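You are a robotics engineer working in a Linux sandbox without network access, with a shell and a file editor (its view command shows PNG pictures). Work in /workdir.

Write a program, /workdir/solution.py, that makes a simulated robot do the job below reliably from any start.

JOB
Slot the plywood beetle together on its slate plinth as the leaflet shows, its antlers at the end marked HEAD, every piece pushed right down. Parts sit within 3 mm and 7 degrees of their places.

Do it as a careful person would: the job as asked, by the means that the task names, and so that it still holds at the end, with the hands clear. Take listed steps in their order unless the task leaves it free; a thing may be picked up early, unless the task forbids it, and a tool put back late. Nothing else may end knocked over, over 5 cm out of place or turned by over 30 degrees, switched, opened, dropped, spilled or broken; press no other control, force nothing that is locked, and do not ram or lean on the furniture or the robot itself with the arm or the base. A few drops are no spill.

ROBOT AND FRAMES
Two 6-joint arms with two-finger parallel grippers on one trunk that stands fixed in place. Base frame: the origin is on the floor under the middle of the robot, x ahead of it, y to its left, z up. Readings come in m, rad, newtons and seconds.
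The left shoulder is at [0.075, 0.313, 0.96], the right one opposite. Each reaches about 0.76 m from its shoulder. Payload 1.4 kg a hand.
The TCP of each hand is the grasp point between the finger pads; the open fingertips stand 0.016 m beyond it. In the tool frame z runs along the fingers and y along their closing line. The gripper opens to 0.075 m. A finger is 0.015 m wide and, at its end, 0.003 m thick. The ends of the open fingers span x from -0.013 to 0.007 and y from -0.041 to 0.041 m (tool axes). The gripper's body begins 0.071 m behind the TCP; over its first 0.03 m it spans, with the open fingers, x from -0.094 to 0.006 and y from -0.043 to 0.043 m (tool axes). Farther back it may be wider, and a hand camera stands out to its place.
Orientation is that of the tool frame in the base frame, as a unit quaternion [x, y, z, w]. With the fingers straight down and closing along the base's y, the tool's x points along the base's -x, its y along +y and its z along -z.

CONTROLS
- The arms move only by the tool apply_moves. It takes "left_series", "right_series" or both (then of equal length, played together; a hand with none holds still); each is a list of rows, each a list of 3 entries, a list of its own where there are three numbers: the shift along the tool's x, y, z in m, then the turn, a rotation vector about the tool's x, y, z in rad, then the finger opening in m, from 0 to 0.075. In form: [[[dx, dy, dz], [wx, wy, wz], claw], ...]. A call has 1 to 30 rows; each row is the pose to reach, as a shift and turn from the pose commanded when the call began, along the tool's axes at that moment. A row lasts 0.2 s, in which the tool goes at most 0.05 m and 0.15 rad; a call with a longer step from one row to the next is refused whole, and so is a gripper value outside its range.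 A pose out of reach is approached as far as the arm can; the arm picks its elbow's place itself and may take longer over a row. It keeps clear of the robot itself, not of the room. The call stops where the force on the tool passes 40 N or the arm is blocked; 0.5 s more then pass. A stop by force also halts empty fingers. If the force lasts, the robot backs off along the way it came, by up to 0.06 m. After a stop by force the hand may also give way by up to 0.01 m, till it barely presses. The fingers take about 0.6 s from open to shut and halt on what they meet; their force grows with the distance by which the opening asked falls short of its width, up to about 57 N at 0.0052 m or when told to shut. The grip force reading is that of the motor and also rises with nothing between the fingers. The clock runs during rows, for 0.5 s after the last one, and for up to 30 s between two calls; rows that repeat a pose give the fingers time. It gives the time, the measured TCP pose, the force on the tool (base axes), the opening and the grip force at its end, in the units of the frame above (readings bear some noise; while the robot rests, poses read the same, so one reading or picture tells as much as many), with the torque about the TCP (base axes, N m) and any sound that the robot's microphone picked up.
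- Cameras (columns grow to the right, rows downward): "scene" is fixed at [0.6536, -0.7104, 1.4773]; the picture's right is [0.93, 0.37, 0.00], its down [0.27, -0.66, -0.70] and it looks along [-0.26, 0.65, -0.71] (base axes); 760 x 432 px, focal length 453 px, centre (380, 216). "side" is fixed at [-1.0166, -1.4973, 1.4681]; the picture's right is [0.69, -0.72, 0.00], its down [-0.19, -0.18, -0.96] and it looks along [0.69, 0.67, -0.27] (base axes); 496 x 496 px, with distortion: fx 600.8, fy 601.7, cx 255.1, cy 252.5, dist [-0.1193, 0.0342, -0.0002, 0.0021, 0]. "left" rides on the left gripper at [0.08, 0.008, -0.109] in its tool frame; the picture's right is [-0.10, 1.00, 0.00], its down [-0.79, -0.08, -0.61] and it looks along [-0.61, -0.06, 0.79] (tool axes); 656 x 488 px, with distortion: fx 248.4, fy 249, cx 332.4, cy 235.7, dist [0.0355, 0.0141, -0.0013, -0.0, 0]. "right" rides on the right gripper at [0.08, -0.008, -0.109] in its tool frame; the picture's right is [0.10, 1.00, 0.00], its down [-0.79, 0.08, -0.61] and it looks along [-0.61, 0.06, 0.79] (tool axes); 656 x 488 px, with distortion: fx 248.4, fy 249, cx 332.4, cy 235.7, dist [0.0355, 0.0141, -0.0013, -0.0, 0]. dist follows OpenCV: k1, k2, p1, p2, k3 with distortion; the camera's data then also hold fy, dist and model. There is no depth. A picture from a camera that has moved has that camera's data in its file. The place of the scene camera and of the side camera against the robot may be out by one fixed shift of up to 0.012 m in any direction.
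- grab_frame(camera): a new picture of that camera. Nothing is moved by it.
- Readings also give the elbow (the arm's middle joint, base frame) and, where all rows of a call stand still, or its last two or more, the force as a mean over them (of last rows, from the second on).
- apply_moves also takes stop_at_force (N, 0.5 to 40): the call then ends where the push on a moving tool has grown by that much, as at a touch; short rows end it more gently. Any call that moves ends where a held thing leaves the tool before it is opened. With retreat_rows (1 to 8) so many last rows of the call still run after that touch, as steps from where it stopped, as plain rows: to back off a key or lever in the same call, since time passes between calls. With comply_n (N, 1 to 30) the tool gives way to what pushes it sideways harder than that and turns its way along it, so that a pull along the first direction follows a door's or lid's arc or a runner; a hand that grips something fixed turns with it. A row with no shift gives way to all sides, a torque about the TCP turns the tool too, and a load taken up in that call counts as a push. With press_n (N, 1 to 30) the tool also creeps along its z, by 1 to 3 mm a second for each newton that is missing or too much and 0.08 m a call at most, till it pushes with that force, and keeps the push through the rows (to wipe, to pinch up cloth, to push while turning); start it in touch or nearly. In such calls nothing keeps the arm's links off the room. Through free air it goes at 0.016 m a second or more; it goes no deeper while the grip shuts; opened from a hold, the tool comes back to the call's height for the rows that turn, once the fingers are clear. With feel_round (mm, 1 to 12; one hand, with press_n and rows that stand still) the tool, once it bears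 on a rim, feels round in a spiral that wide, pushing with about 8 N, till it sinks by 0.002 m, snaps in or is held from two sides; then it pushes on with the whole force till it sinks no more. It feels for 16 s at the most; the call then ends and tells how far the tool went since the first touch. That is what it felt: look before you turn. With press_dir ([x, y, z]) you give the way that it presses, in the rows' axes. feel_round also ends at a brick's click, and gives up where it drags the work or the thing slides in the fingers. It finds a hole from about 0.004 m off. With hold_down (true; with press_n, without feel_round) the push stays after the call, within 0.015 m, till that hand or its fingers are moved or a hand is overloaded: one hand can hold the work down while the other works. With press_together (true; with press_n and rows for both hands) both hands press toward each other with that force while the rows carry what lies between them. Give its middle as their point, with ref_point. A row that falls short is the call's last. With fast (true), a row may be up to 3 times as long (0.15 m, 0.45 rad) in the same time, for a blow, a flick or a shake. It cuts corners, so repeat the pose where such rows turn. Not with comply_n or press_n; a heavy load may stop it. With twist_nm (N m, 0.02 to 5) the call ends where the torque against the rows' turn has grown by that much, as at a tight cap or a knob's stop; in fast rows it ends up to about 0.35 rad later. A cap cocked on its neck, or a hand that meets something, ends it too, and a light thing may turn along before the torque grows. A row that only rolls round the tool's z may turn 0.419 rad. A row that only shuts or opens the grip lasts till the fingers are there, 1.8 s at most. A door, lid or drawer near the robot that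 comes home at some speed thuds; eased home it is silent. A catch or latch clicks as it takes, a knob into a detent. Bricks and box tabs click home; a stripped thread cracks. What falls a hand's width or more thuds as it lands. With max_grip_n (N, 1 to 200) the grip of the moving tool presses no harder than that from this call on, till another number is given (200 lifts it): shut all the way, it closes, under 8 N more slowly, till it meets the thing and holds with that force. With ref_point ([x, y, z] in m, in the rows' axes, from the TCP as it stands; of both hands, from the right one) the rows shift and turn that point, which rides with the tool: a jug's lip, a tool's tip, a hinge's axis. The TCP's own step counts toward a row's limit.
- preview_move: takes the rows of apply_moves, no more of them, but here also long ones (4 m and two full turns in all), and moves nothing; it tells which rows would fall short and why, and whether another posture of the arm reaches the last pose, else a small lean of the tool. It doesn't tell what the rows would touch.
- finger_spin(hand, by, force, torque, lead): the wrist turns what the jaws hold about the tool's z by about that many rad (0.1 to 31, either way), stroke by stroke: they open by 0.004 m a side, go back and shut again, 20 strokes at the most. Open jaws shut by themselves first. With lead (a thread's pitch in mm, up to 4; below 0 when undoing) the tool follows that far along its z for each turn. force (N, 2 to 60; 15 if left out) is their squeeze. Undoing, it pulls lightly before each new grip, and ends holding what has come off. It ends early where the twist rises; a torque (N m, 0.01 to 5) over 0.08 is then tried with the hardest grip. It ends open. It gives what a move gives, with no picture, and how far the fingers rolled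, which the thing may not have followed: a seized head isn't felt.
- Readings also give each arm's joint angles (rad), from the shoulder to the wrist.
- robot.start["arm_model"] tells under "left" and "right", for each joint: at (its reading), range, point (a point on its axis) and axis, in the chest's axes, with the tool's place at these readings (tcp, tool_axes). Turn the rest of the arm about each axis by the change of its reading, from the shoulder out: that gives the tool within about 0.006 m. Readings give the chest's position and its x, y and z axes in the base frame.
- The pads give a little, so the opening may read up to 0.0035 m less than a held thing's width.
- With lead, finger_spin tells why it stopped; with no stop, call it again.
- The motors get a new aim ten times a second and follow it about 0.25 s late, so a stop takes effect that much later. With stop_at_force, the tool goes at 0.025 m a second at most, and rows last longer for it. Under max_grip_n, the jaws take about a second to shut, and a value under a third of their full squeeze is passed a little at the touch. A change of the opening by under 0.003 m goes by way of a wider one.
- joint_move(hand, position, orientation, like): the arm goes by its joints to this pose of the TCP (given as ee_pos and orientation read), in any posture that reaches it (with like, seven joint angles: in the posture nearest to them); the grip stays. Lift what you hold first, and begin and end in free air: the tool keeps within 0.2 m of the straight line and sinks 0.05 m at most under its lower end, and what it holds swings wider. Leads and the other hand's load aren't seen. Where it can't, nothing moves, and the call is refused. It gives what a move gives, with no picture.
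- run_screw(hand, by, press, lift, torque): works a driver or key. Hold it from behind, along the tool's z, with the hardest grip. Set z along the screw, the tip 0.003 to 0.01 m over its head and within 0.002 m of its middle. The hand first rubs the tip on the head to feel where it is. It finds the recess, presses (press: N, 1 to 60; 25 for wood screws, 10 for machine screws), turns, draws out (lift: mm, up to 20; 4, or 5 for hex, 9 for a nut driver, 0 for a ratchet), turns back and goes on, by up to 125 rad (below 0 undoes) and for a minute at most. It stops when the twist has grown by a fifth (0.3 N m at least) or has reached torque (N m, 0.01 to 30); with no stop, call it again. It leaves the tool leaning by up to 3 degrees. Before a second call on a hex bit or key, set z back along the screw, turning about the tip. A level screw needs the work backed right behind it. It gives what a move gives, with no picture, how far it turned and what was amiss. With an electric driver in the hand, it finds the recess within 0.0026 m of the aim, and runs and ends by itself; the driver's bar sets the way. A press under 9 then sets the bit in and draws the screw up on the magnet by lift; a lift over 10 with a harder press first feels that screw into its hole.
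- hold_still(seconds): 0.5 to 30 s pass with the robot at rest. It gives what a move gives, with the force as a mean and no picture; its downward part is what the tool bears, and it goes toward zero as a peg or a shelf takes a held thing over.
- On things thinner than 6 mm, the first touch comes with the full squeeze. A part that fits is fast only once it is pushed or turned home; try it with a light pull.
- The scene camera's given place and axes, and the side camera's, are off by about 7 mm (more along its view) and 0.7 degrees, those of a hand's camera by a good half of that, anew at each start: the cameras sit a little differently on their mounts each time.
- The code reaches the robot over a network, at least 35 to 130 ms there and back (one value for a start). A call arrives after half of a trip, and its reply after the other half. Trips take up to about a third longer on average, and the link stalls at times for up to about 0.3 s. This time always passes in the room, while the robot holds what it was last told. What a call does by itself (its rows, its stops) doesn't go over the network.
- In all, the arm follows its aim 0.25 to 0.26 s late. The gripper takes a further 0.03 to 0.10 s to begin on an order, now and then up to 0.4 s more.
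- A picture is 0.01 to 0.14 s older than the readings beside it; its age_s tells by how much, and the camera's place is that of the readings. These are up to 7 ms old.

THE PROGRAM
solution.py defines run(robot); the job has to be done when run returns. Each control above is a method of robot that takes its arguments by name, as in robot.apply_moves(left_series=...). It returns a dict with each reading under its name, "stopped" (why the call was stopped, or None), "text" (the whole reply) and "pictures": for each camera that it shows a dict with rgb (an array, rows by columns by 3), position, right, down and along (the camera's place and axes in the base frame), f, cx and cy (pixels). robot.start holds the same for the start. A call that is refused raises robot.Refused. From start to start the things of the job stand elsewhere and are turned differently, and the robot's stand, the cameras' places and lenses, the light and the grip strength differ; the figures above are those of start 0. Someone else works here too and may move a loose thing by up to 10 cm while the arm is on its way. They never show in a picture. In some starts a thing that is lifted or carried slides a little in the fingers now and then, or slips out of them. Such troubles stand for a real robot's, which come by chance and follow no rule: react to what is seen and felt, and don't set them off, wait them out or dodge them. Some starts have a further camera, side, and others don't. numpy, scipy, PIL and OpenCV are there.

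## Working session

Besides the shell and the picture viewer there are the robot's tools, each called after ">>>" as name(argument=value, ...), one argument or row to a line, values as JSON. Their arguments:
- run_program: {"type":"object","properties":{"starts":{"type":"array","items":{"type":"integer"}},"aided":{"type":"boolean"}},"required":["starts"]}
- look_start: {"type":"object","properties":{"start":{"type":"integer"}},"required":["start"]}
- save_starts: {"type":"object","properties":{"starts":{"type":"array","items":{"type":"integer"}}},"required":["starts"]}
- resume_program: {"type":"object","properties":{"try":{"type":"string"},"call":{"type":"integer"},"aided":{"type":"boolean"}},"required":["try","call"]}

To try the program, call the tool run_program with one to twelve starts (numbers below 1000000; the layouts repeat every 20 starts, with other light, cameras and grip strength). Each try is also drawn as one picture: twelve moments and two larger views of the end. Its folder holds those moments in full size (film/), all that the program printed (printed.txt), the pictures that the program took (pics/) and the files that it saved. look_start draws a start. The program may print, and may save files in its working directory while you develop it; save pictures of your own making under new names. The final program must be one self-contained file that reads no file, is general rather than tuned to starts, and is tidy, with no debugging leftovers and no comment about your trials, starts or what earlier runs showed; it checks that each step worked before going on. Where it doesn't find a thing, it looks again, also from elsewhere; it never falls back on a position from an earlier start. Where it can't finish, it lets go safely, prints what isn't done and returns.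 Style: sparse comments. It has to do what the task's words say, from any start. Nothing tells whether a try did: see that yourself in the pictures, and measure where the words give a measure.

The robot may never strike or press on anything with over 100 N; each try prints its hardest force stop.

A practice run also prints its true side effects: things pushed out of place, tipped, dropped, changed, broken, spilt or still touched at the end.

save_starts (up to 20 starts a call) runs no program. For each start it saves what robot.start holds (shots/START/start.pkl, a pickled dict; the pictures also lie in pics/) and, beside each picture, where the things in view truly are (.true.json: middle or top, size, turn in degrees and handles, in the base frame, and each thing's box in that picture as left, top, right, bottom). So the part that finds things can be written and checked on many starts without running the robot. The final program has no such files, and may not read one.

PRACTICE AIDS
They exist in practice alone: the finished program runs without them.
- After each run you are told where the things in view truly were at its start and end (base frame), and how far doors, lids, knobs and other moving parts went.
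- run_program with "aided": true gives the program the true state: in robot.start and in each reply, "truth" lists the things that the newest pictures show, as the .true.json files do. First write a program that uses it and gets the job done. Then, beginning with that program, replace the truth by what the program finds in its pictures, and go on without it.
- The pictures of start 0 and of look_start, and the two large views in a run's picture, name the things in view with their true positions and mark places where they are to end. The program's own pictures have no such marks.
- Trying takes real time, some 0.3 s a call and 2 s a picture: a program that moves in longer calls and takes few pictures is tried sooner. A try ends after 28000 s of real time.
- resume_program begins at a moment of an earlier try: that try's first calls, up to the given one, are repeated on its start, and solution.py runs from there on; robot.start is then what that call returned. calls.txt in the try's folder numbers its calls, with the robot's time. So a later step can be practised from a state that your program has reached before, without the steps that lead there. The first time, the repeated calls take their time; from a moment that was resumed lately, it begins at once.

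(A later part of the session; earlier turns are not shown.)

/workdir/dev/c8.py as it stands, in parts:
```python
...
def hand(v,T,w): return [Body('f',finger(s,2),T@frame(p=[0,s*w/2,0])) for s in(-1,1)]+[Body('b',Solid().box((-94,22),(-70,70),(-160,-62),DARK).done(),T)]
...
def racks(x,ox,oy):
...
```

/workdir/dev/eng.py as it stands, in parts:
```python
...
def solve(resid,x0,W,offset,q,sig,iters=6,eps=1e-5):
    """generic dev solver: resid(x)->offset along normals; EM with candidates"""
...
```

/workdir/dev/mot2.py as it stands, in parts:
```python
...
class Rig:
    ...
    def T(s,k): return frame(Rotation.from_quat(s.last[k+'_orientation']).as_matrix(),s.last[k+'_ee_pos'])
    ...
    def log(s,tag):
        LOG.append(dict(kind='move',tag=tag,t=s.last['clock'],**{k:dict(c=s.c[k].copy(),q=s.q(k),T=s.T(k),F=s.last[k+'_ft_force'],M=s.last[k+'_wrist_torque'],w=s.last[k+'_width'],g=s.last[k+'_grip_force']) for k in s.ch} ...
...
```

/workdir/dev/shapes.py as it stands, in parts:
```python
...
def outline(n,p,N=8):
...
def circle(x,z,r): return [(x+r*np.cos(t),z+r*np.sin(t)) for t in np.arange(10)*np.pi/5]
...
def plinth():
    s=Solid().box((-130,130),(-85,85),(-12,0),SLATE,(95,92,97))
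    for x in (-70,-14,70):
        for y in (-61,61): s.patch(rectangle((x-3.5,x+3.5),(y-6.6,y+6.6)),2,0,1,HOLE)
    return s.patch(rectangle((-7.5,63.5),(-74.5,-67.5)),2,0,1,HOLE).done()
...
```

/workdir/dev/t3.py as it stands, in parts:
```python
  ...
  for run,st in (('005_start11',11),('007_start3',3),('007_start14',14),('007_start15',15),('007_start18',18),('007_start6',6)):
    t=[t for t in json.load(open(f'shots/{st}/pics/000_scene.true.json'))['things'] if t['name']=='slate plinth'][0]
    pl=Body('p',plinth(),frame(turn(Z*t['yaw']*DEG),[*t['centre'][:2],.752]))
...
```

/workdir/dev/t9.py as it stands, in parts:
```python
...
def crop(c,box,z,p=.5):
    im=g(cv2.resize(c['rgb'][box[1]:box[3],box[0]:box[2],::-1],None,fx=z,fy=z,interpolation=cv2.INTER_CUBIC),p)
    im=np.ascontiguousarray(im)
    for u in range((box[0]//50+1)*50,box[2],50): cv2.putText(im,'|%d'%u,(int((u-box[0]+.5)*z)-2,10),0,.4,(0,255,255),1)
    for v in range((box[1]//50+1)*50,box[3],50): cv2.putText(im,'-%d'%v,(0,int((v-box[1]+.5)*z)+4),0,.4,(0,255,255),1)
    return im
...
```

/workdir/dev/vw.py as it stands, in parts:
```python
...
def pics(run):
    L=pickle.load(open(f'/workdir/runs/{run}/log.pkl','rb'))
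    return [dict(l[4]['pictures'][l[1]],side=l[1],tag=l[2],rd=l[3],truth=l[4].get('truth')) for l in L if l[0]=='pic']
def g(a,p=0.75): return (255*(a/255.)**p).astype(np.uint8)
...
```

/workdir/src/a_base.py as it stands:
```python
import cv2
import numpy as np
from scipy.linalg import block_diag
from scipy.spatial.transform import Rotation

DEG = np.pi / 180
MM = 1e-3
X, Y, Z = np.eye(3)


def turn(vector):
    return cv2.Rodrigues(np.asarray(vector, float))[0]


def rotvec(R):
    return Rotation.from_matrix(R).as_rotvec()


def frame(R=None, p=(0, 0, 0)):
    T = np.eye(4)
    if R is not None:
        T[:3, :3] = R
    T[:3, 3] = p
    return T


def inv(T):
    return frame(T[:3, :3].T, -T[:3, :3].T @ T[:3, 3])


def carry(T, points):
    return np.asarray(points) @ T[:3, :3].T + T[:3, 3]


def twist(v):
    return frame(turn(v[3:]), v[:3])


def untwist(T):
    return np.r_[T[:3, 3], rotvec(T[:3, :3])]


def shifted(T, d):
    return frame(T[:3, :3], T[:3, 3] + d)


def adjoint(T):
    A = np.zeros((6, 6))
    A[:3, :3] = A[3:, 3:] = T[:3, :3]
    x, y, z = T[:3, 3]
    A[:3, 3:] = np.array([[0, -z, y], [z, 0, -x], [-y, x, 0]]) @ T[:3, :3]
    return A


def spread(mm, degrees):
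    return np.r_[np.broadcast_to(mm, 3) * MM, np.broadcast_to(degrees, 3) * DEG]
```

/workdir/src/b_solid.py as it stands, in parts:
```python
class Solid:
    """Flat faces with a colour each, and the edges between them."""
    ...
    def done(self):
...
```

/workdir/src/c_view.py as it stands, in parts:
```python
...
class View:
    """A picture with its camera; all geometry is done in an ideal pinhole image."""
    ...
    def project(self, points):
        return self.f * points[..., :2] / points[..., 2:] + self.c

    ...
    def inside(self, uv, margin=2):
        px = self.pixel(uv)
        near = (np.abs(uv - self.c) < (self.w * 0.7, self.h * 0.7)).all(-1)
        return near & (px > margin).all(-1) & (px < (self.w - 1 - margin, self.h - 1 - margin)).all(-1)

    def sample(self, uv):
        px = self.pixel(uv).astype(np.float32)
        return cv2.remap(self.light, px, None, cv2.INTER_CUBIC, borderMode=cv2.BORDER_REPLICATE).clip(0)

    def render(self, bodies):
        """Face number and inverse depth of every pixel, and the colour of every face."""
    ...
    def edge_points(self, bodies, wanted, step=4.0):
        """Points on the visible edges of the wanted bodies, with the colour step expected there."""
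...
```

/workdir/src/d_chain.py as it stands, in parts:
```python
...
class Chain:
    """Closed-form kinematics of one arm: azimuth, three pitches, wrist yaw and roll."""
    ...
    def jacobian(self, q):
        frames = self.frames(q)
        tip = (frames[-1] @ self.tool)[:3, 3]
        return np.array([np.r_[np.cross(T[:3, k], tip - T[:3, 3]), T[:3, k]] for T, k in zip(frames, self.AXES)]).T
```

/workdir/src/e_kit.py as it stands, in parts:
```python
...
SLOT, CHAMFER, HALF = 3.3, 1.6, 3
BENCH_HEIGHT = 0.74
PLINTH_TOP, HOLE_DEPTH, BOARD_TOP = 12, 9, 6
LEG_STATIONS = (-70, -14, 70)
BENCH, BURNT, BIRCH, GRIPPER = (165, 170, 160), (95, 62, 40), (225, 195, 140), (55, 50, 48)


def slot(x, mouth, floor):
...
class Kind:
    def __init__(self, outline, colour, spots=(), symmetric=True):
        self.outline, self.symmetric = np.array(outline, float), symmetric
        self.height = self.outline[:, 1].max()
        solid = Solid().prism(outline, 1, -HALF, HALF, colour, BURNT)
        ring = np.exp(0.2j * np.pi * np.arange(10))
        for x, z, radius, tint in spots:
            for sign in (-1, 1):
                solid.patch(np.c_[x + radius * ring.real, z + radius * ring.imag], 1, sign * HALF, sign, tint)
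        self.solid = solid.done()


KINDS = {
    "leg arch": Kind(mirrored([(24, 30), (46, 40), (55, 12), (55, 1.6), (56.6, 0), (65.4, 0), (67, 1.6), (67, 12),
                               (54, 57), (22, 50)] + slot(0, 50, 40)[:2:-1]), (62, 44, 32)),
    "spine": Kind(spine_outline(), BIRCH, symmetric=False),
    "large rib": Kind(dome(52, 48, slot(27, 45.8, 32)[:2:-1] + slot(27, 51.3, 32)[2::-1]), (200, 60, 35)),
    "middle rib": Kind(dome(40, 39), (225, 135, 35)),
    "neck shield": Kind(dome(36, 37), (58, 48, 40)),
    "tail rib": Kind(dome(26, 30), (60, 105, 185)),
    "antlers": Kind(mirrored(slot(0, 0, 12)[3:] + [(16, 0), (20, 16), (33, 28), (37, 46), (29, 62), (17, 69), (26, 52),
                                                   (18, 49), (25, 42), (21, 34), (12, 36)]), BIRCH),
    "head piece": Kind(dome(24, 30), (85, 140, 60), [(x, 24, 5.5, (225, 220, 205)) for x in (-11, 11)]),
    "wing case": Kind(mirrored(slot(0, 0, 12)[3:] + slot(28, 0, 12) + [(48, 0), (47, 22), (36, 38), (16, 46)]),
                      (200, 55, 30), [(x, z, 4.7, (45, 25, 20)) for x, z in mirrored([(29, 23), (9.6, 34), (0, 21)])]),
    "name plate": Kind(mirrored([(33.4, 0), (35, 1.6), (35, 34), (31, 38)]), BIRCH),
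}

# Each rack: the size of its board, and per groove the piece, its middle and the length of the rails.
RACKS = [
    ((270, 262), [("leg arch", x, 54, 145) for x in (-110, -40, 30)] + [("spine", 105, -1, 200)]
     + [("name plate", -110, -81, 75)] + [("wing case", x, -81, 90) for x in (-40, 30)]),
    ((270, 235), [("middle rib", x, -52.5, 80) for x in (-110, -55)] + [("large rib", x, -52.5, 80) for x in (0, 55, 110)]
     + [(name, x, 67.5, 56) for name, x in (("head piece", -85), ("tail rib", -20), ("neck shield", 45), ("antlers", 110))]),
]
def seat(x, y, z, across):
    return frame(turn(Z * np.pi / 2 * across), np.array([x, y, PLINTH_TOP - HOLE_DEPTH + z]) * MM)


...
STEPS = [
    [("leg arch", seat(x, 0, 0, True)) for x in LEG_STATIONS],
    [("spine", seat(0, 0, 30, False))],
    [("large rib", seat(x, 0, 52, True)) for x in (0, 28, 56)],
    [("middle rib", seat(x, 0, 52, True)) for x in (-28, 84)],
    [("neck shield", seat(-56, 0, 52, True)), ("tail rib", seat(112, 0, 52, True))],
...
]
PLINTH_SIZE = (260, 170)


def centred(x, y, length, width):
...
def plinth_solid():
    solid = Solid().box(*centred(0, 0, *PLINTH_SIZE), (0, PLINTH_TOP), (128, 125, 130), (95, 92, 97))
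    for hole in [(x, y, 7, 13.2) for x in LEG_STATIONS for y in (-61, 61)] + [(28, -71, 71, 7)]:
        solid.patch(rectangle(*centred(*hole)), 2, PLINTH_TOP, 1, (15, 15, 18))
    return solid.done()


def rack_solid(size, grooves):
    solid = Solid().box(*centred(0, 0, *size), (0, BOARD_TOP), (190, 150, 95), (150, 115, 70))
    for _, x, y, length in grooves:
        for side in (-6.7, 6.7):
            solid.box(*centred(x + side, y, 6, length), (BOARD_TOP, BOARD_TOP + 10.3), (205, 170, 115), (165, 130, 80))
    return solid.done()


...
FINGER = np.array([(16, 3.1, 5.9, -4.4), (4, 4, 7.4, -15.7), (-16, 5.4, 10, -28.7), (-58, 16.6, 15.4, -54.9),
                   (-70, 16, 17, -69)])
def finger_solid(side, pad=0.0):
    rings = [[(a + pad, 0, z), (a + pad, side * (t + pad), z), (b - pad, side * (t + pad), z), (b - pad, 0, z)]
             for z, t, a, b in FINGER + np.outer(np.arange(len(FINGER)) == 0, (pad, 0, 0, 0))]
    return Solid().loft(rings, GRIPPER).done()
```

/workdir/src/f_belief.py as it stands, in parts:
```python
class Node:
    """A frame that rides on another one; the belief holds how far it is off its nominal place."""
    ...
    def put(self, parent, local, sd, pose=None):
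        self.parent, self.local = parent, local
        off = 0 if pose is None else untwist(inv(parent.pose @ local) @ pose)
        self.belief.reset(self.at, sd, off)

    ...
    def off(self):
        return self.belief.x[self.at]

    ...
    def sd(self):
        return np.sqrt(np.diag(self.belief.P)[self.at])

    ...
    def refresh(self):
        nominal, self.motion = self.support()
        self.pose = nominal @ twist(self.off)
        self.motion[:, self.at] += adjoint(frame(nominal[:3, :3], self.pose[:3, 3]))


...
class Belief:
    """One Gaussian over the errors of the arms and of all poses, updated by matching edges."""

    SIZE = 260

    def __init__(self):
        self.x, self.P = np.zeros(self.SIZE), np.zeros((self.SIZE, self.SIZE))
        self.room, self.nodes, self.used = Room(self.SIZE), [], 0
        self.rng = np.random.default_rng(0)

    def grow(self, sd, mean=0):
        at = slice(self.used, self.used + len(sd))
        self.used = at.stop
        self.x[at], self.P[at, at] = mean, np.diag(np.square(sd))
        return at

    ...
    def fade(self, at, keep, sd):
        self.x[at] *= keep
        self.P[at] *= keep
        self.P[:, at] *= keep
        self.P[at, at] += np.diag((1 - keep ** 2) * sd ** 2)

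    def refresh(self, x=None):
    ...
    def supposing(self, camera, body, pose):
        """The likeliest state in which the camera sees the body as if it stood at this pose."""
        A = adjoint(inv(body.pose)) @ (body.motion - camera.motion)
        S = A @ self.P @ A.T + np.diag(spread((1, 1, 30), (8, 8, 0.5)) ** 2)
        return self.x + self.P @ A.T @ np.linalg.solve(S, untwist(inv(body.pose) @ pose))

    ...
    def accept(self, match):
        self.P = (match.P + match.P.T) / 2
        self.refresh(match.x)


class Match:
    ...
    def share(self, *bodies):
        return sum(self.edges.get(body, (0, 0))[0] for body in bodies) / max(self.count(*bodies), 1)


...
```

```bash
cd /workdir; cat >> src/d_chain.py <<'EOF'

    def load(self, q):
        """Rough gravity torque on each joint."""
        frames = self.frames(q)
        masses = ((1, 0.13, 1.4), (2, 0.12, 1.0), (4, 0, 0.8), (5, 0.08, 0.8))
        return np.array([sum(9.81 * kg * np.cross(Z, carry(frames[i], along * X) - T[:3, 3]) @ T[:3, axis]
                             for i, along, kg in masses if i >= j) for j, (T, axis) in enumerate(zip(frames, self.AXES))])
EOF
cat > dev/c12.py <<'EOF'
from mot2 import *
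np.set_printoptions(precision=1)
for run,st in (('009_start31',11),('009_start20',0)):
  L=[l for l in pickle.load(open(f'/workdir/runs/{run}/log.pkl','rb')) if l['kind']=='move']
  s=pickle.load(open(f'/workdir/shots/{st}/start.pkl','rb'))
  for k in ('left','right'):
    c=Chain(s,k)
    for tag in ('survey','rand'):
      P=[(a[k],b[k]) for a,b in zip(L,L[1:]) if b['tag']==tag and np.any(a[k]['c']!=b[k]['c'])]
      lag=np.array([b['c']-b['q'] for a,b in P]);dq=np.array([b['q']-a['q'] for a,b in P]);tau=np.array([c.load(b['q']) for a,b in P])
      out=[];E=np.zeros_like(lag)
      for j in range(6):
        m=abs(dq[:,j])>.004; A=np.c_[np.ones(len(P)),np.sign(dq[:,j])]
        x=np.linalg.lstsq(A[m],lag[m,j],rcond=None)[0];E[:,j]=(lag[:,j]-A@x)*m
        out.append('%5.1f±%4.1f (%3.1f)'%(*x*1e3,E[m,j].std()*1e3))
      tip=np.array([c.jacobian(b['q'])@e for (a,b),e in zip(P,E)])
      print(run,k[0],tag[0],' '.join(out),'tcp',tip.std(0)*1e3)
print(tau[0])
EOF
cd dev; python3 c12.py
```

```text
009_start31 l s   1.4± 5.9 (2.6)  -2.5±12.2 (7.2)   0.1±10.4 (6.5)  -0.7± 7.8 (4.5)  -0.6± 7.9 (2.6)   0.4± 7.1 (3.1) tcp [1.  1.1 2.  3.3 4.9 2.6]
009_start31 l r   0.1± 5.1 (3.4)  -7.5±12.1 (13.3)  11.8±-0.7 (11.4)  -7.5± 3.4 (8.3)  -1.9± 6.9 (2.2)  -0.2± 5.5 (3.5) tcp [ 2.5  1.3  4.6  3.7 12.4  2.4]
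009_start31 r s   0.7± 4.7 (2.5)  -0.9±11.9 (6.2)   2.9± 9.3 (9.3)  -2.9± 6.0 (6.2)  -2.0± 6.2 (3.5)   1.3± 8.5 (2.9) tcp [1.4 0.9 1.9 3.5 3.8 2.4]
009_start31 r r  -1.6± 4.3 (1.9)  -7.1± 8.0 (11.9)   6.0± 7.9 (7.5)  -4.9± 4.4 (4.3)  -0.5± 5.6 (2.0)  -1.8± 6.2 (2.2) tcp [1.1 0.9 3.5 3.5 7.4 1.8]
009_start20 l s   2.3± 2.9 (2.5)  -2.0±11.3 (4.3)   1.3± 7.5 (4.9)  -1.5± 7.0 (4.6)  -0.4± 8.6 (2.1)   1.8± 6.3 (2.7) tcp [0.9 0.9 1.6 2.6 4.7 2.6]
009_start20 l r   1.9± 2.6 (2.6)  -6.8±17.4 (6.4)   7.1± 1.8 (9.9)  -2.4± 6.2 (4.2)  -0.9± 7.5 (1.8)   0.4± 4.3 (3.2) tcp [1.7 1.2 1.8 2.9 6.6 2.5]
009_start20 r s  -0.1± 4.7 (1.9)  -0.9±13.0 (5.2)  -0.1±10.0 (8.1)  -1.9± 7.8 (6.3)  -1.3± 7.5 (2.6)   1.5± 6.4 (2.9) tcp [1.  0.9 1.6 3.1 4.5 2.7]
009_start20 r r   0.1± 4.3 (2.2)  -3.4±13.3 (3.3)   0.0± 6.0 (6.1)  -1.5± 3.8 (4.6)   0.8± 5.7 (2.3)  -0.2± 4.6 (2.3) tcp [1.3 0.8 1.4 2.7 5.1 2.3]
[ 0.   9.   4.9  0.  -0.  -0. ]
```

```bash
cd /workdir; sed -i 's/SIZE = 260/SIZE = 200/' src/f_belief.py; cat > src/g_hand.py <<'EOF'
DOWN = np.diag([-1.0, 1.0, -1.0])
WIDE = 0.075
DRIFT = spread(0.5, 0.15)
FRICTION = np.array([4.5, 12.5, 9.5, 7.2, 7.5, 7.0]) * 1e-3
STEP, TWIST = 0.03, 0.09
PALM = Solid().box((-96, 22), (-70, 70), (-170, -62), GRIPPER).done()


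class Fixed:
    """A solid that is carried along by a frame."""

    def __init__(self, parent, solid):
        self.parent, self.solid, self.local = parent, solid, np.eye(4)

    @property
    def pose(self):
        return self.parent.pose @ self.local

    @property
    def motion(self):
        return self.parent.motion


class Tool(Node):
    """The true tool frame: the reading, corrected for base tilt, joint offsets, sag and backlash."""

    def __init__(self, belief, chain, q):
        self.chain, self.q, self.lean = chain, q, np.zeros(6)
        self.errors = belief.grow(np.r_[15, 15, 15, 35, 25, 50, 1, 1.5, 6, 6, [0.7] * 6] * 1e-3,
                                  np.r_[[0] * 6, 1, 0, 10, 4, -3, [-0.8] * 5] * 1e-3)
        base = Node(belief, belief.room, frame(p=chain.root), spread(4, 1))
        super().__init__(belief, base, inv(base.local), DRIFT)

    def terms(self, q, lean):
        return np.hstack([np.eye(6), np.diag(self.chain.load(q))[:, 1:5], np.diag(lean)])

    def support(self):
        T, motion = super().support()
        B = self.terms(self.q, self.lean)
        frames = [T @ F for F in self.chain.frames(self.q + B @ self.belief.x[self.errors])]
        axes = np.array([F[:3, k] for F, k in zip(frames, self.chain.AXES)])
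        motion[:, self.errors] += np.hstack([np.cross([F[:3, 3] for F in frames], axes), axes]).T @ B
        return frames[-1] @ self.chain.tool, motion

    def joints_for(self, poses, lean=np.zeros(6)):
        """The readings at which the tool truly has these poses, and the stretch left."""
        q, spare = self.chain.solve(inv(self.parent.pose @ self.local) @ poses @ inv(twist(self.off)))
        shift = self.terms(np.reshape(q, (-1, 6))[-1], lean) @ self.belief.x[self.errors]
        return q - shift, spare

    def pose_for(self, q):
        shift = self.terms(np.reshape(q, (-1, 6))[-1], np.zeros(6)) @ self.belief.x[self.errors]
        return self.parent.pose @ self.local @ self.chain.pose(q + shift) @ twist(self.off)


class Hand:
    def __init__(self, robot, belief, side):
        self.robot, self.belief, self.side = robot, belief, side
        self.outward = 1 if side == "left" else -1
        self.chain = Chain(robot.start, side)
        read = self.read_pose(robot.start)
        self.tool = Tool(belief, self.chain, self.chain.solve(read)[0])
        self.camera = Node(belief, self.tool, inv(read) @ View(robot.start["pictures"][side]).told,
                           spread((2.5, 2.5, 5), 0.5))
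        self.fingers = [Fixed(self.tool, finger_solid(s)) for s in (-1, 1)]
        self.masks = [Fixed(self.tool, finger_solid(s, 1.5)) for s in (-1, 1)]
        self.palm = Fixed(self.tool, PALM)
        self.command, self.bias = self.tool.q, np.zeros(6)
        self.opening, self.piece = min(robot.start[side + "_width"], WIDE), None
        self.take(robot.start)

    @property
    def q(self):
        return self.tool.q

    @property
    def pose(self):
        return self.tool.pose

    def read_pose(self, reply):
        return frame(Rotation.from_quat(reply[self.side + "_orientation"]).as_matrix(), reply[self.side + "_ee_pos"])

    def take(self, reply):
        before = self.chain.pose(self.q)
        read = self.read_pose(reply)
        moved = np.linalg.norm(untwist(inv(before) @ read) * np.repeat([1, 0.2], 3))
        self.tool.q = self.chain.solve(read)[0]
        self.tool.lean = np.tanh((self.command - self.q - self.bias) / (0.5 * FRICTION))
        self.belief.fade(self.tool.at, 0.9 * np.exp(-moved / 0.15), DRIFT)
        self.belief.refresh()
        self.width, self.force = reply[self.side + "_width"], np.array(reply[self.side + "_ft_force"])
        gap = max(self.width, 2 * HALF * MM if self.piece and self.opening < self.width else 0)
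        for pair in (self.fingers, self.masks):
            for finger, s in zip(pair, (-1, 1)):
                finger.local = frame(p=s * gap / 2 * Y)

    def send(self, commands, opening=None, **options):
        """Play joint-space commands as rows; False if a call ended early."""
        if opening is not None:
            self.opening = float(np.clip(opening, 0, WIDE))
        commands = list(commands)
        while commands:
            origin, rows = self.chain.pose(self.command), []
            while commands and len(rows) < 30:
                pose, last = self.chain.pose(commands[0]), self.chain.pose(self.command)
                step = untwist(inv(last) @ pose)
                excess = max(np.linalg.norm(step[:3]) / 0.047, np.linalg.norm(step[3:]) / 0.14)
                self.command = commands.pop(0) if excess < 1 else (self.command + commands[0]) / 2 \
                    if excess < 1.8 else self.command + (commands[0] - self.command) * 0.8 / excess
                row = untwist(inv(origin) @ self.chain.pose(self.command))
                rows.append([row[:3].tolist(), row[3:].tolist(), self.opening])
            reply = self.robot.apply_moves(**{self.side + "_series": rows}, **options)
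            self.take(reply)
            if reply["stopped"] or "as far as the arm can" in reply["text"]:
                self.command = self.q
                return False
        return True

    def follow(self, path, rest=0, **options):
        """Run through joint readings, leading each joint by its friction."""
        lead, last, commands = self.command - self.q - self.bias, self.q, []
        for q in path:
            moving = np.abs(q - last) > 0.15 * FRICTION
            lead = np.where(moving, FRICTION * np.sign(q - last), lead.clip(-FRICTION, FRICTION))
            last = np.where(moving, q, last)
            commands.append(q + lead + self.bias)
        return self.send(commands + commands[-1:] * rest, **options)

    def line(self, pose, step=STEP, start=None, **options):
        start = self.pose if start is None else start
        d = untwist(inv(start) @ pose)
        n = int(max(np.linalg.norm(d[:3]) / step, np.linalg.norm(d[3:]) / (TWIST * step / STEP) ** 0.8)) + 1
        poses = np.array([start @ twist(d * k / n) for k in range(1, n + 1)])
        lean = np.tanh((self.tool.joints_for(pose)[0] - self.q) / FRICTION)
        return self.follow(self.tool.joints_for(poses, lean)[0], **options)

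    def arc(self, a, b):
        poses = self.chain.pose(np.linspace(a, b, 9))
        steps = np.array([untwist(inv(u) @ v) for u, v in zip(poses, poses[1:])])
        n = 8 * max(np.linalg.norm(steps[:, :3], axis=1).max() / STEP, np.linalg.norm(steps[:, 3:], axis=1).max() / TWIST)
        return np.linspace(a, b, int(n) + 2)[1:]

    def swing(self, *stops, **options):
        stops = [self.q, *stops]
        return self.follow(np.vstack([self.arc(a, b) for a, b in zip(stops, stops[1:])]), **options)

    def grip(self, opening, rows=3, **options):
        return self.send([self.command] * rows, opening, **options)
EOF
cat > src/h_scene.py <<'EOF'
IN_GROOVE = spread((0.7, 0.3, 0.1), (0.8, 0.1, 0.2))
ANYWHERE = spread((40, 40, 0), (0, 0, 6))


class Piece(Node):
    def __init__(self, rack, name, x, y):
        self.kind, self.place = KINDS[name], "rack"
        local = frame(turn(-Z * np.pi / 2), np.array([x, y, BOARD_TOP]) * MM)
        super().__init__(rack.belief, rack, local, IN_GROOVE, self.kind.solid, name)


class Slab(Node):
    """A board that lies on the bench; marks are its rectangles with their inner and outer colour."""

    def __init__(self, bench, name, solid, size, top, marks):
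        super().__init__(bench.belief, bench, np.eye(4), ANYWHERE, solid, name)
        self.size, self.top, self.marks, self.found = size, top, marks, False


class Scene:
    def __init__(self, robot):
        self.robot, self.belief = robot, Belief()
        self.hands = [Hand(robot, self.belief, side) for side in ("left", "right")]
        self.bench = Node(self.belief, self.belief.room, frame(p=BENCH_HEIGHT * Z), spread((0, 0, 10), 0),
                          Solid().box((0, 1200), (-1000, 1000), (-30, 0), BENCH).done())
        self.plinth = Slab(self.bench, "plinth", plinth_solid(), PLINTH_SIZE, PLINTH_TOP,
                           [([(0, 0, *PLINTH_SIZE)], SLATE, BENCH), (HOLES, HOLE, SLATE)])
        self.racks = [Slab(self.bench, "rack", rack_solid(size, grooves), size, BOARD_TOP, [([(0, 0, *size)], BOARD, BENCH)])
                      for size, grooves in RACKS]
        self.pieces = [Piece(rack, *groove[:3]) for rack, (_, grooves) in zip(self.racks, RACKS) for groove in grooves]
        self.slabs = self.racks + [self.plinth]

    def on(self, slab):
        return [slab] + [p for p in self.pieces if p.parent is slab]

    def things(self):
        return [b for slab in self.slabs if slab.found for b in self.on(slab)] + \
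               [p for p in self.pieces if p.place in ("held", "loose")]

    def bodies(self, things):
        return things + [b for hand in self.hands for b in hand.masks + [hand.palm]] + [self.bench]

    def picture(self, hand):
        return View(self.robot.grab_frame(camera=hand.side)["pictures"][hand.side])

    def best_match(self, view, hand, wanted, starts, blur=10.0, bodies=None):
        bodies = bodies or self.bodies(list(dict.fromkeys(self.things() + wanted)))
        matches = [self.belief.match(view, hand.camera, bodies, wanted, start, blur) for start in starts]
        return max(matches, key=lambda match: match.score)

    def fit_fingers(self, view, hand):
        """Find where the camera truly sits on the hand."""
        starts = [self.belief.x.copy() for _ in range(5)]
        for start, depth in zip(starts, np.linspace(-1.6, 1.6, 5)):
            start[hand.camera.at.start + 2] += depth * hand.camera.sd[2]
        match = self.best_match(view, hand, hand.fingers, starts, bodies=hand.fingers + [hand.palm])
        if match.share(*hand.fingers) > 0.4:
            self.belief.accept(match)

    def outlines(self, view, hand, slab, count=3):
        """Rough poses of a slab, by matching its marks in the picture laid flat on the bench."""
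        cell, coarse, margin = 0.002, 3, 32
        xs, ys = np.arange(0.1, 0.88, cell), np.arange(-0.6, 0.6, cell)
        grid = np.stack(np.broadcast_arrays(xs[:, None], ys, self.bench.pose[2, 3] + slab.top * MM), -1)
        view.pose = hand.camera.pose
        local = carry(inv(view.pose), grid)
        local[..., 2] = local[..., 2].clip(NEAR)
        uv = view.project(local)
        covered = view.render([b for h in self.hands for b in h.masks + [h.palm]])[0] > 0
        covered = cv2.remap(cv2.dilate(covered.astype(np.uint8), np.ones((7, 7))), uv.astype(np.float32), None, 0)
        valid = view.inside(uv, 4) & (covered == 0)
        tone = cv2.GaussianBlur(tone_of(255 * view.sample(uv) ** (1 / GAMMA)), (0, 0), 0.8)
        slope = np.array(np.gradient(tone, axis=(0, 1)))
        size = np.sqrt((slope ** 2).sum((0, 3))) + 1e-6
        sides = 24
        yaws = np.arange(90) * 4 * DEG
        votes = np.zeros((len(yaws), len(xs[::coarse]), len(ys[::coarse])), np.float32)
        for rectangles, inner, outer in slab.marks:
            want = tone_of(np.array(inner, float)) - tone_of(np.array(outer, float))
            strength = np.linalg.norm(want)
            gx, gy = slope @ (want / strength)
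            maps = []
            for angle in np.arange(sides) * 2 * np.pi / sides:
                along = -(gx * np.cos(angle) + gy * np.sin(angle))
                vote = (along / size).clip(0) ** 3 * (along / (0.12 * strength)).clip(0, 1)
                vote = cv2.blur(cv2.dilate(np.where(valid, vote, 0.25).astype(np.float32), np.ones((5, 5))), (3, 3))
                maps.append(np.pad(vote[::coarse, ::coarse], margin))
            points = np.vstack([rim_points(*r) for r in rectangles])
            for vote, yaw in zip(votes, yaws):
                shifts = np.round(points[:, :2] @ turn(Z * yaw)[:2, :2].T / (cell * coarse)).astype(int) + margin
                facing = np.round((points[:, 2] + yaw) * sides / (2 * np.pi)).astype(int) % sides
                for (i, j), k in zip(shifts, facing):
                    vote += maps[k][i:i + vote.shape[0], j:j + vote.shape[1]] / (len(points) * len(slab.marks))
        found = []
        for _ in range(count):
            k, i, j = np.unravel_index(votes.argmax(), votes.shape)
            place = [xs[i * coarse], ys[j * coarse], self.bench.pose[2, 3]]
            found += [(votes[k, i, j], frame(turn(Z * (yaws[k] + flip)), place)) for flip in (0, np.pi)]
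            votes[np.abs(np.sin(yaws - yaws[k])) < 0.3, max(i - 5, 0):i + 6, max(j - 5, 0):j + 6] = 0
        return found

    def locate(self, view, hand, slab, outlines):
        """Try the rough poses of a slab with the full model; True if one of them holds."""
        belief, group, best = self.belief, self.on(slab), None
        kept = belief.x.copy(), belief.P.copy(), slab.local
        for _, pose in outlines:
            if not slab.found:
                slab.put(self.bench, inv(self.bench.pose) @ pose, ANYWHERE)
            match = self.best_match(view, hand, group, [belief.supposing(hand.camera, slab, pose)], 8.0)
            if best is None or match.score > best[0].score:
                best = match, slab.local
        if best and best[0].share(*group) > 0.4 and best[0].score > 50:
            slab.local, slab.found = best[1], True
            belief.accept(best[0])
            return True
        belief.x, belief.P, slab.local = kept
        belief.refresh()
        return False

    def search(self, view, hand):
        """Look for every slab in a picture whose camera may still be far off."""
        todo, seen = list(self.slabs), []
        while todo:
            outlines = {slab: self.outlines(view, hand, slab) for slab in todo}
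            for slab in sorted(todo, key=lambda s: -outlines[s][0][0]):
                todo.remove(slab)
                if self.locate(view, hand, slab, [o for o in outlines[slab] if o[0] > 0.42]):
                    seen.append(slab)
                    break
        return seen


def tone_of(colour):
    tone = np.log(colour + 12)
    return tone - 0.4 * tone.mean(-1, keepdims=True)


def rim_points(x, y, length, width):
    """Points round a rectangle, in m, each with the direction of its outward normal."""
    points = []
    for k, (out, span) in enumerate([(length, width), (width, length)] * 2):
        n = max(round(span / 14), 1)
        for along in (np.arange(n) + 0.5) / n - 0.5:
            p = complex(x, y) + complex(out / 2, along * span) * 1j ** k
            points.append((p.real * MM, p.imag * MM, k * np.pi / 2))
    return np.array(points)
EOF
python3 - <<'EOF'
s=open('/workdir/src/e_kit.py').read()
s=s.replace('''(225, 195, 140), (55, 50, 48)
''','''(225, 195, 140), (55, 50, 48)
SLATE, HOLE, BOARD = (128, 125, 130), (15, 15, 18), (190, 150, 95)
''',1)
s=s.replace('''PLINTH_SIZE = (260, 170)
''','''PLINTH_SIZE = (260, 170)
HOLES = [(x, y, 7, 13.2) for x in LEG_STATIONS for y in (-61, 61)] + [(28, -71, 71, 7)]
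''')
s=s.replace("(0, PLINTH_TOP), (128, 125, 130),","(0, PLINTH_TOP), SLATE,").replace("for hole in [(x, y, 7, 13.2) for x in LEG_STATIONS for y in (-61, 61)] + [(28, -71, 71, 7)]:","for hole in HOLES:").replace("1, (15, 15, 18))","1, HOLE)").replace("(0, BOARD_TOP), (190, 150, 95),","(0, BOARD_TOP), BOARD,")
open('/workdir/src/e_kit.py','w').write(s)
EOF
cat > dev/lib.py <<'EOF'
import glob as _g,os,sys,pickle,json,time
os.environ.setdefault('OMP_NUM_THREADS','1');os.environ.setdefault('OPENBLAS_NUM_THREADS','1')
for _f in sorted(_g.glob('/workdir/src/[a-z]_*.py')): exec(compile(open(_f).read(),_f,'exec'))
from vw import g,sheet,lab
np.set_printoptions(precision=2,suppress=True,linewidth=200)
class Fake:
    def __init__(s,st): s.start=pickle.load(open(f'/workdir/shots/{st}/start.pkl','rb'))
def truth(st): return json.load(open(f'/workdir/shots/{st}/pics/000_scene.true.json'))['things']
def overlay(v,bodies,wanted,z=2,crop=None,p=.7):
    u,vv=np.meshgrid(np.arange(v.w*z)/z,np.arange(v.h*z)/z)
    U=np.stack([u,vv],-1)
    if crop: U=U[int(crop[1]*z):int(crop[3]*z),int(crop[0]*z):int(crop[2]*z)]
    im=np.ascontiguousarray(g((255*v.sample(U)**(1/GAMMA)).clip(0,255)[:,:,::-1],p))
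    if wanted:
        uv=v.edge_points(bodies,wanted,3)[2]
        if crop: uv=uv-crop[:2]
        for a in uv: cv2.circle(im,tuple(np.round(a*z*16).astype(int)),8,(0,255,0),-1,cv2.LINE_AA,4)
    return im
def yawof(T): return np.arctan2(T[1,0],T[0,0])/DEG
EOF
cat > dev/d1.py <<'EOF'
from lib import *
for st in map(int,sys.argv[1:]):
    r=Fake(st);S=Scene(r);t=time.time();o=[]
    for h in S.hands:
        v=View(r.start['pictures'][h.side]);S.fit_fingers(v,h);o.append([S.slabs.index(s) for s in S.search(v,h)])
    T=[t for t in truth(st) if t['name']=='slate plinth']
    print(st,o,'%.1fs'%(time.time()-t),[(s.pose[:2,3]*1e3).round().tolist()+[round(yawof(s.pose))] if s.found else None for s in S.slabs],T and (T[0]['centre'][:2],T[0]['yaw']))
EOF
cd dev; python3 d1.py 0 1 2 3 4 5 6 7 8 9 & python3 d1.py 10 11 12 13 14 15 16 17 18 19; wait
```

```text
10 [[1], [0, 1]] 8.4s [[485.0, -230.0, -2], [501.0, 350.0, -1], None] ([0.47, 0.051], 31.0)
11 [[1, 2], [2, 0, 1]] 9.6s [[468.0, -275.0, 2], [447.0, 305.0, 2], [431.0, 46.0, 28]] ([0.419, 0.044], 26.0)
12 [[2, 1], [2, 0]] 6.9s [[549.0, -232.0, 0], [550.0, 353.0, 0], [554.0, 74.0, -99]] ([0.548, 0.075], -99.0)
13 [[1], [0]] 7.4s [[426.0, -218.0, 5], [440.0, 351.0, -1], None] ([0.468, 0.078], -91.0)
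14 [[2, 1], [2, 0, 1]] 8.1s [[344.0, -275.0, -10], [445.0, 294.0, -10], [391.0, 5.0, -103]] ([0.392, 0.005], -93.0)
15 [[1], [2, 0, 1]] 8.8s [[446.0, -279.0, -1], [460.0, 299.0, -1], [434.0, 13.0, -89]] ([0.426, 0.015], -88.0)
16 [[1], [2, 0]] 8.8s [[503.0, -332.0, -1], [491.0, 260.0, 2], [491.0, -95.0, -179]] ([0.478, -0.094], -178.0)
17 [[1], [2, 0, 1]] 7.7s [[505.0, -321.0, 0], [501.0, 260.0, 0], [475.0, 10.0, -177]] ([0.467, 0.003], -177.0)
18 [[1], [2, 1, 0]] 7.0s [[460.0, -275.0, 2], [443.0, 306.0, 2], [397.0, 10.0, -92]] ([0.39, 0.008], -93.0)
19 [[], [0]] 4.9s [[544.0, -283.0, 0], None, None] ([0.522, 0.07], -165.0)
0 [[1], [0]] 9.1s [[537.0, -265.0, 3], [546.0, 303.0, 1], None] ([0.522, 0.025], -163.0)
1 [[1], [2, 0]] 6.4s [[548.0, -326.0, 1], [531.0, 251.0, 0], [531.0, -17.0, 102]] ([0.534, -0.021], 101.0)
2 [[1], [2, 0]] 6.3s [[513.0, -285.0, -2], [511.0, 317.0, 3], [502.0, 13.0, -85]] ([0.474, 0.017], -83.0)
3 [[1], [2, 0, 1]] 8.5s [[396.0, -283.0, -1], [407.0, 296.0, -1], [412.0, 4.0, -101]] ([0.405, 0.01], -100.0)
4 [[2, 1, 0], [1, 0]] 8.6s [[327.0, -266.0, -6], [384.0, 308.0, -6], [336.0, 45.0, 64]] ([0.319, 0.029], 70.0)
5 [[1, 2], [2, 0, 1]] 10.1s [[508.0, -318.0, 2], [489.0, 261.0, 2], [498.0, -21.0, -111]] ([0.495, -0.029], -113.0)
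6 [[1], [2, 0, 1]] 7.8s [[409.0, -223.0, 1], [395.0, 354.0, 1], [384.0, 69.0, -86]] ([0.377, 0.069], -87.0)
7 [[2, 1], [0, 2, 1]] 7.8s [[487.0, -225.0, 0], [490.0, 354.0, 0], [463.0, 130.0, 170]] ([0.469, 0.128], 171.0)
8 [[1], [2, 0, 1]] 7.4s [[493.0, -331.0, -1], [501.0, 249.0, -1], [493.0, -41.0, -81]] ([0.491, -0.039], -80.0)
9 [[2, 1], [0]] 6.2s [[490.0, -225.0, 2], [502.0, 359.0, 1], [504.0, 76.0, -113]] ([0.49, 0.071], -114.0)
```

```bash
cd /workdir; python3 - <<'EOF'
s=open('/workdir/src/e_kit.py').read()
s=s.replace('''        self.solid = solid.done()


KINDS''','''        self.solid = solid.done()
        self.length = np.ptp(self.outline[:, 0])
        mask = np.zeros((2 * (70 + 2 * FIELD), 2 * (260 + 2 * FIELD)), np.uint8)
        cv2.fillPoly(mask, [np.round(32 * (self.outline + (130 + FIELD, FIELD))).astype(np.int32)], 1, shift=4)
        self.field = (cv2.distanceTransform(1 - mask, cv2.DIST_L2, 5) - cv2.distanceTransform(mask, cv2.DIST_L2, 5)) / 2
        rim = np.vstack([np.linspace(a, b, int(np.linalg.norm(b - a) / 4) + 1, endpoint=False)
                         for a, b in zip(self.outline, np.roll(self.outline, -1, 0))])
        self.rim = np.vstack([np.insert(rim, 1, y, 1) for y in (-HALF, HALF)]) * MM

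    def outside(self, x, z):
        """Signed distance from the outline, in mm."""
        i = np.clip(2 * (z + FIELD) + 0.5, 0, self.field.shape[0] - 1).astype(int)
        j = np.clip(2 * (x + 130 + FIELD) + 0.5, 0, self.field.shape[1] - 1).astype(int)
        return self.field[i, j]

    def distance(self, points):
        x, y, z = points.T / MM
        a, b = self.outside(x, z), np.abs(y) - HALF
        return (np.hypot(a.clip(0), b.clip(0)) + np.maximum(a, b).clip(None, 0)) * MM


KINDS''')
s=s.replace("BENCH_HEIGHT = 0.74\n","BENCH_HEIGHT = 0.74\nFIELD = 40\n")
open('/workdir/src/e_kit.py','w').write(s)
EOF
cat > src/i_plan.py <<'EOF'
def lattice(xs, ys, zs, step):
    axes = [np.linspace(a, b, int((b - a) / step) + 2) for a, b in (xs, ys, zs)]
    points = np.stack(np.meshgrid(*axes), -1).reshape(-1, 3)
    return points[((points == points.min(0)) | (points == points.max(0))).any(1)]


def finger_points():
    points = []
    for z in np.r_[16:-20:-4, -20:-71:-7]:
        t, a, b = (np.interp(-z, -FINGER[:, 0], FINGER[:, k]) for k in (1, 2, 3))
        points += [(x, y, z) for x in np.linspace(min(b, -8), max(a, 7), int((a - b) / 6) + 3) for y in (0, t)]
    return np.array(points) * MM


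FINGER_POINTS = finger_points()
BODY_POINTS = np.vstack([lattice((-94, 12), (-48, 48), (-110, -68), 16), lattice((-80, -8), (-36, 36), (-200, -110), 24),
                         lattice((30, 104), (-30, 30), (-145, -92), 16)]) * MM


def gripper_points(opening):
    finger = FINGER_POINTS + opening / 2 * Y
    return np.vstack([finger, finger * (1, -1, 1), BODY_POINTS])


class Room3D:
    """The things on the bench as obstacles."""

    def __init__(self, scene, without=(), extra=()):
        self.floor = scene.bench.pose[2, 3]
        self.plates = [(p.kind, p.pose) for p in scene.pieces if p not in without and p.place not in ("held", "lost")]
        self.plates = [(kind, inv(pose), carry(pose, [0, 0, 0.03])) for kind, pose in self.plates + list(extra)]
        self.boards = [(inv(s.pose), np.array(s.size) * MM / 2, (s.top + 10.5 * (s in scene.racks)) * MM) for s in scene.slabs]
        self.back = max(s.pose[0, 3] + s.size[0] * MM / 2 for s in scene.racks) + 0.02
        self.top = max([self.floor + 0.03] + [carry(inv(T), kind.rim)[:, 2].max() for kind, T, _ in self.plates])

    def clearance(self, points):
        height = points[:, 2] - self.floor
        gap = min(height.min(), 0.03, ((self.back + 0.5 * height - points[:, 0]) * 0.89).min())
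        points = points[points[:, 2] < self.top + 0.03]
        if not len(points):
            return gap
        for T, half, top in self.boards:
            local = carry(T, points)
            gap = min(gap, np.maximum((np.abs(local[:, :2]) - half).max(1), local[:, 2] - top).min())
        lo, hi = points.min(0), points.max(0)
        for kind, T, middle in self.plates:
            if np.linalg.norm(middle - middle.clip(lo, hi)) < kind.length * MM / 2 + 0.05:
                gap = min(gap, kind.distance(carry(T, points)).min())
        return gap


@cache
def grasps(kind):
    """Tool poses that pinch the sheet from above, with what each costs and how deep it reaches."""
    poses, costs = [], []
    for tilt in np.arange(-60, 61, 6) * DEG:
        inward, across = np.array([np.sin(tilt), -np.cos(tilt)]), np.array([np.cos(tilt), np.sin(tilt)])
        for offset in np.arange(-130, 131, 4 if kind.length < 200 else 7):
            ray = offset * across + np.arange(-150, 130)[:, None] * inward
            inside = kind.outside(*ray.T) < 0
            if not inside.any():
                continue
            for depth in (11, 14, 19):
                tip = ray[inside.argmax()] + depth * inward
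                pad = tip + np.outer([-5, 0, 5] * 3, across) - np.outer(np.repeat([1, 5, 8], 3), inward)
                if (kind.outside(*pad.T) > -0.5).any():
                    continue
                tcp = tip - 16 * inward
                for side in (-1, 1):
                    y, z = side * Y, np.insert(inward, 1, 0)
                    poses.append(frame(np.array([np.cross(y, z), y, z]).T, np.insert(tcp, 1, 0) * MM))
                    costs.append((tilt / (25 * DEG)) ** 2 + (pad[4, 0] / 30) ** 2 + (19 - depth) / 10)
    return np.array(poses), np.array(costs)


def strain(hand, poses):
    """What it costs to hold these poses: infinite beyond the arm's limits, small well inside them."""
    q, spare = hand.tool.joints_for(poses)
    slack = hand.chain.slack(q)
    cost = ((0.02 - spare).clip(0) / 0.012) ** 2 + ((0.3 - slack).clip(0) / 0.2) ** 2
    return np.where((spare > 0.003) & (slack > 0.07) & (q[..., 2] > 0.2), cost, np.inf)


def lifted(pose, height):
    return shifted(pose, Z * height)


def leaning(angle, height):
    """Turn about a piece's length, at some height above its lower edge."""
    return frame(p=Z * height) @ frame(turn(X * angle)) @ frame(p=-Z * height)


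LEANS = np.array([0, 3, -3, 6, -6, 9, -9, 12, -12, 15, -15, 18, -18, 21, -21]) * DEG
ENTRY = {"leg arch": 0.009, "name plate": 0.009, "spine": 0.02, "wing case": 0.032, "large rib": 0.042,
         "middle rib": 0.033, "neck shield": 0.03, "tail rib": 0.024, "head piece": 0.024, "antlers": 0.022}
PICK_OPENING, LEAVE_OPENING = 0.028, 0.013
HALF_TURN = frame(turn(Z * np.pi))


def pick_costs(hand, piece):
    """For every grasp of a standing piece: the cost, and the lean of the hand that brings it within reach."""
    poses, _ = grasps(piece.kind)
    costs = []
    for lean in LEANS:
        tool = piece.pose @ leaning(lean, piece.kind.height * MM / 2) @ poses
        costs.append(np.maximum(strain(hand, tool), strain(hand, frame(p=0.018 * Z) @ tool)) + (lean / (5 * DEG)) ** 2)
    return np.min(costs, 0), LEANS[np.argmin(costs, 0)]


def seat_costs(hand, piece, seat, poses):
    tool = seat @ poses
    return np.maximum(strain(hand, tool), strain(hand, frame(p=(ENTRY[piece.name] + 0.012) * Z) @ tool))
EOF
sed -i 's/^import cv2$/from functools import cache\n\nimport cv2/' src/a_base.py
cat >> dev/lib.py <<'EOF'
LAY={0:(0,0),1:(0,-50),2:(-50,0),3:(-150,0),4:(-200,0),5:(-50,-50),6:(-150,50),7:(-50,50),8:(-50,-50),9:(-50,50),10:(-50,50),11:(-100,0),12:(0,50),13:(-100,50),14:(-150,0),15:(-100,0),16:(-50,-50),17:(-50,-50),18:(-100,0),19:(0,0)}
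PL={0:(.522,.025,-163),1:(.534,-.021,101),2:(.474,.017,-83),3:(.405,.01,-100),4:(.319,.029,70),5:(.495,-.029,-113),6:(.377,.069,-87),7:(.469,.128,171),8:(.491,-.039,-80),9:(.49,.071,-114),10:(.47,.051,31),11:(.419,.044,26),12:(.548,.075,-99),13:(.468,.078,-91),14:(.392,.005,-93),15:(.426,.015,-88),16:(.478,-.094,-178),17:(.467,.003,-177),18:(.39,.008,-93),19:(.522,.07,-165)}
def ideal(st):
    S=Scene(Fake(st));ox,oy=LAY[st]
    S.racks[0].put(S.bench,frame(p=[.545+ox*MM,-.279+oy*MM,0]),ANYWHERE*0);S.racks[1].put(S.bench,frame(p=[.545+ox*MM,.3025+oy*MM,0]),ANYWHERE*0)
    S.plinth.put(S.bench,frame(turn(Z*PL[st][2]*DEG),[*PL[st][:2],0]),ANYWHERE*0)
    for s in S.slabs: s.found=True
    return S
EOF
cat > dev/d2.py <<'EOF'
from lib import *
print({n:len(grasps(k)[0]) for n,k in KINDS.items()})
for st in map(int,sys.argv[1:]):
    S=ideal(st);out=[];t=time.time()
    for step in STEPS:
        for name,local in step:
            opts=[];seat=S.plinth.pose@local
            cand=[p for p in S.pieces if p.name==name and p.place=='rack']
            G,C=grasps(KINDS[name]);alone=[]
            for p in cand[:1]:
              for hi,h in enumerate(S.hands):
                pc,lean=pick_costs(h,p)
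                for f in ([np.eye(4),HALF_TURN] if p.kind.symmetric else [np.eye(4)]):
                    sc=seat_costs(h,p,seat@f,G);c=C+pc+sc
                    opts+=[(c[i],hi,i,lean[i],f) for i in np.flatnonzero(np.isfinite(c))]
                    alone+=[(C[i]+sc[i],hi,i,0,f) for i in np.flatnonzero(np.isfinite(sc))]
            p=cand[0];R=Room3D(S,[p]);res='NONE'
            for mode,O in (('',opts),('H',alone)):
              O.sort(key=lambda o:o[0])
              for c,hi,i,lean,f in O[:1500]:
                if R.clearance(carry(seat@f@G[i],gripper_points(LEAVE_OPENING)))<.002: continue
                if not mode and R.clearance(carry(p.pose@leaning(lean,p.kind.height*MM/2)@G[i],gripper_points(PICK_OPENING)))<.003: continue
                res='%s%s%d'%(mode,'LR'[hi],round(abs(np.arcsin(G[i][0,2])/DEG)))+('/%d'%round(abs(lean/DEG)) if lean else '')+('(%d)'%c if c>5 else '');break
              if res!='NONE': break
            out.append(name[:2]+':'+res)
            p.place='seated';p.put(S.plinth,local,IN_GROOVE)
    print(st,' '.join(out),'%.0fs'%(time.time()-t),flush=True)
EOF
cd dev; python3 d2.py 0 1 2 3 4 5 6 7 8 9 > /tmp/a.txt & python3 d2.py 10 11 12 13 14 15 16 17 18 19 >/tmp/b.txt; wait; cat /tmp/a.txt; tail -n +2 /tmp/b.txt
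```

```text
{'leg arch': 1806, 'spine': 1626, 'large rib': 1618, 'middle rib': 1636, 'neck shield': 1446, 'tail rib': 1012, 'antlers': 562, 'head piece': 928, 'wing case': 1970, 'name plate': 1472}
0 le:L42/3 le:L54/6(7) le:R6 sp:R24/15(11) la:L24 la:L18/6 la:L18/15(12) mi:L24 mi:L12 ne:L36/3 ta:L12 an:L48/21(24) he:L42 wi:R24 wi:R24 na:R24 2s
1 le:R12 le:R18 le:R24/3 sp:R24/18(17) la:L36 la:L30/6 la:L30/15(12) mi:L42 mi:L12 ne:L48/9(8) ta:L18 an:HR24 he:HR18 wi:HL42 wi:R24 na:NONE 2s
2 le:R24 le:R12 le:R6 sp:R18/6 la:L12 la:L18 la:L24/6 mi:L12 mi:L30 ne:L6 ta:L36 an:L0/6 he:L12 wi:R12 wi:R18 na:R24 3s
3 le:R12 le:R0 le:R0 sp:R0 la:L6 la:L6 la:L12 mi:L6 mi:L12 ne:L0 ta:L18 an:L0 he:L12 wi:R6 wi:R6 na:R24 2s
4 le:R0 le:R0 le:R0 sp:R0 la:L0 la:L0 la:L0 mi:L0 mi:L0 ne:L0 ta:L0 an:L0 he:L12 wi:R6 wi:R6 na:R24 2s
5 le:R18 le:R12 le:R0 sp:R12/6 la:L18 la:L24 la:L24/6 mi:L18 mi:L24 ne:L18 ta:L30 an:L24/6 he:L30 wi:R12 wi:R24 na:R24 2s
6 le:L12 le:R6 le:R0 sp:R6 la:L0 la:L0 la:L0 mi:L0 mi:L6 ne:L0 ta:L12 an:L0 he:L12 wi:R6 wi:R12 na:R24 2s
7 le:L24 le:R30 le:R18 sp:R48/6(6) la:L0 la:L0 la:L6/6 mi:L0 mi:L0 ne:L6 ta:L0 an:HR54(6) he:L12 wi:HL0 wi:R24 na:HL24 3s
8 le:R12 le:R12 le:R6 sp:R12/6 la:L30 la:L36 la:L42/6(7) mi:L18 mi:R36/3 ne:L12 ta:HR12 an:L6/6 he:L12 wi:R6 wi:R24 na:R24 3s
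9 le:L24 le:L36/3 le:R6 sp:R24/6 la:L12 la:L12 la:L12/6 mi:L12 mi:L12 ne:L6 ta:L18 an:L24/6 he:L12 wi:R24 wi:R30 na:R24 2s
10 le:R0 le:R12 le:L54/3(5) sp:R18/9 la:L12 la:L12 la:L12/6 mi:L12 mi:L18 ne:L6 ta:L18 an:L0/6 he:L12 wi:R24 wi:R30 na:R24 2s
11 le:R0 le:R0 le:L48/6(6) sp:R6 la:L6 la:L6 la:L6 mi:L6 mi:L12 ne:L0 ta:L18 an:L0 he:L12 wi:R24 wi:R24 na:R24 2s
12 le:L36 le:R42 le:R24/3 sp:R42/18(16) la:L18 la:L18/6 la:L24/18(14) mi:L18 mi:L24 ne:L24/3 ta:L30 an:L18/18(15) he:L30 wi:R36 wi:R48/6(7) na:R24 1s
13 le:L18 le:R24 le:R12 sp:R24 la:L6 la:L6 la:L12 mi:L6 mi:L12 ne:L6 ta:L18 an:L0 he:L12 wi:R24 wi:R36 na:R24 2s
14 le:R6 le:R0 le:R0 sp:R0 la:L6 la:L6 la:L12 mi:L0 mi:L12 ne:L0 ta:L18 an:L0 he:L12 wi:R0 wi:R6 na:R24 2s
15 le:R18 le:R6 le:R0 sp:R6 la:L6 la:L12 la:L12 mi:L6 mi:L18 ne:L0 ta:L30 an:L0 he:L12 wi:R6 wi:R12 na:R24 2s
16 le:R6 le:R0 le:R0 sp:R6/6 la:L36 la:L30 la:L24/6 mi:R30 mi:L12 ne:L48 ta:L18 an:HR54(8) he:HR18 wi:R6 wi:R6 na:R24 2s
17 le:R18 le:R12 le:R0 sp:R12/6 la:L12 la:L12 la:L18/6 mi:L18 mi:L6 ne:L30 ta:L0 an:L30/12(11) he:L30 wi:R24 wi:R6 na:R24 2s
18 le:R6 le:R0 le:R0 sp:R0 la:L6 la:L6 la:L12 mi:L0 mi:L12 ne:L0 ta:L18 an:L0 he:L12 wi:R0 wi:R6 na:R24 2s
19 le:L36/3 le:L42/9(10) le:R12 sp:R30/18(14) la:L18 la:L12/6 la:L24/15(12) mi:L24 mi:L6 ne:L30/3 ta:L0 an:L48/21(25) he:L42 wi:R30 wi:R24/3 na:R30 1s
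```

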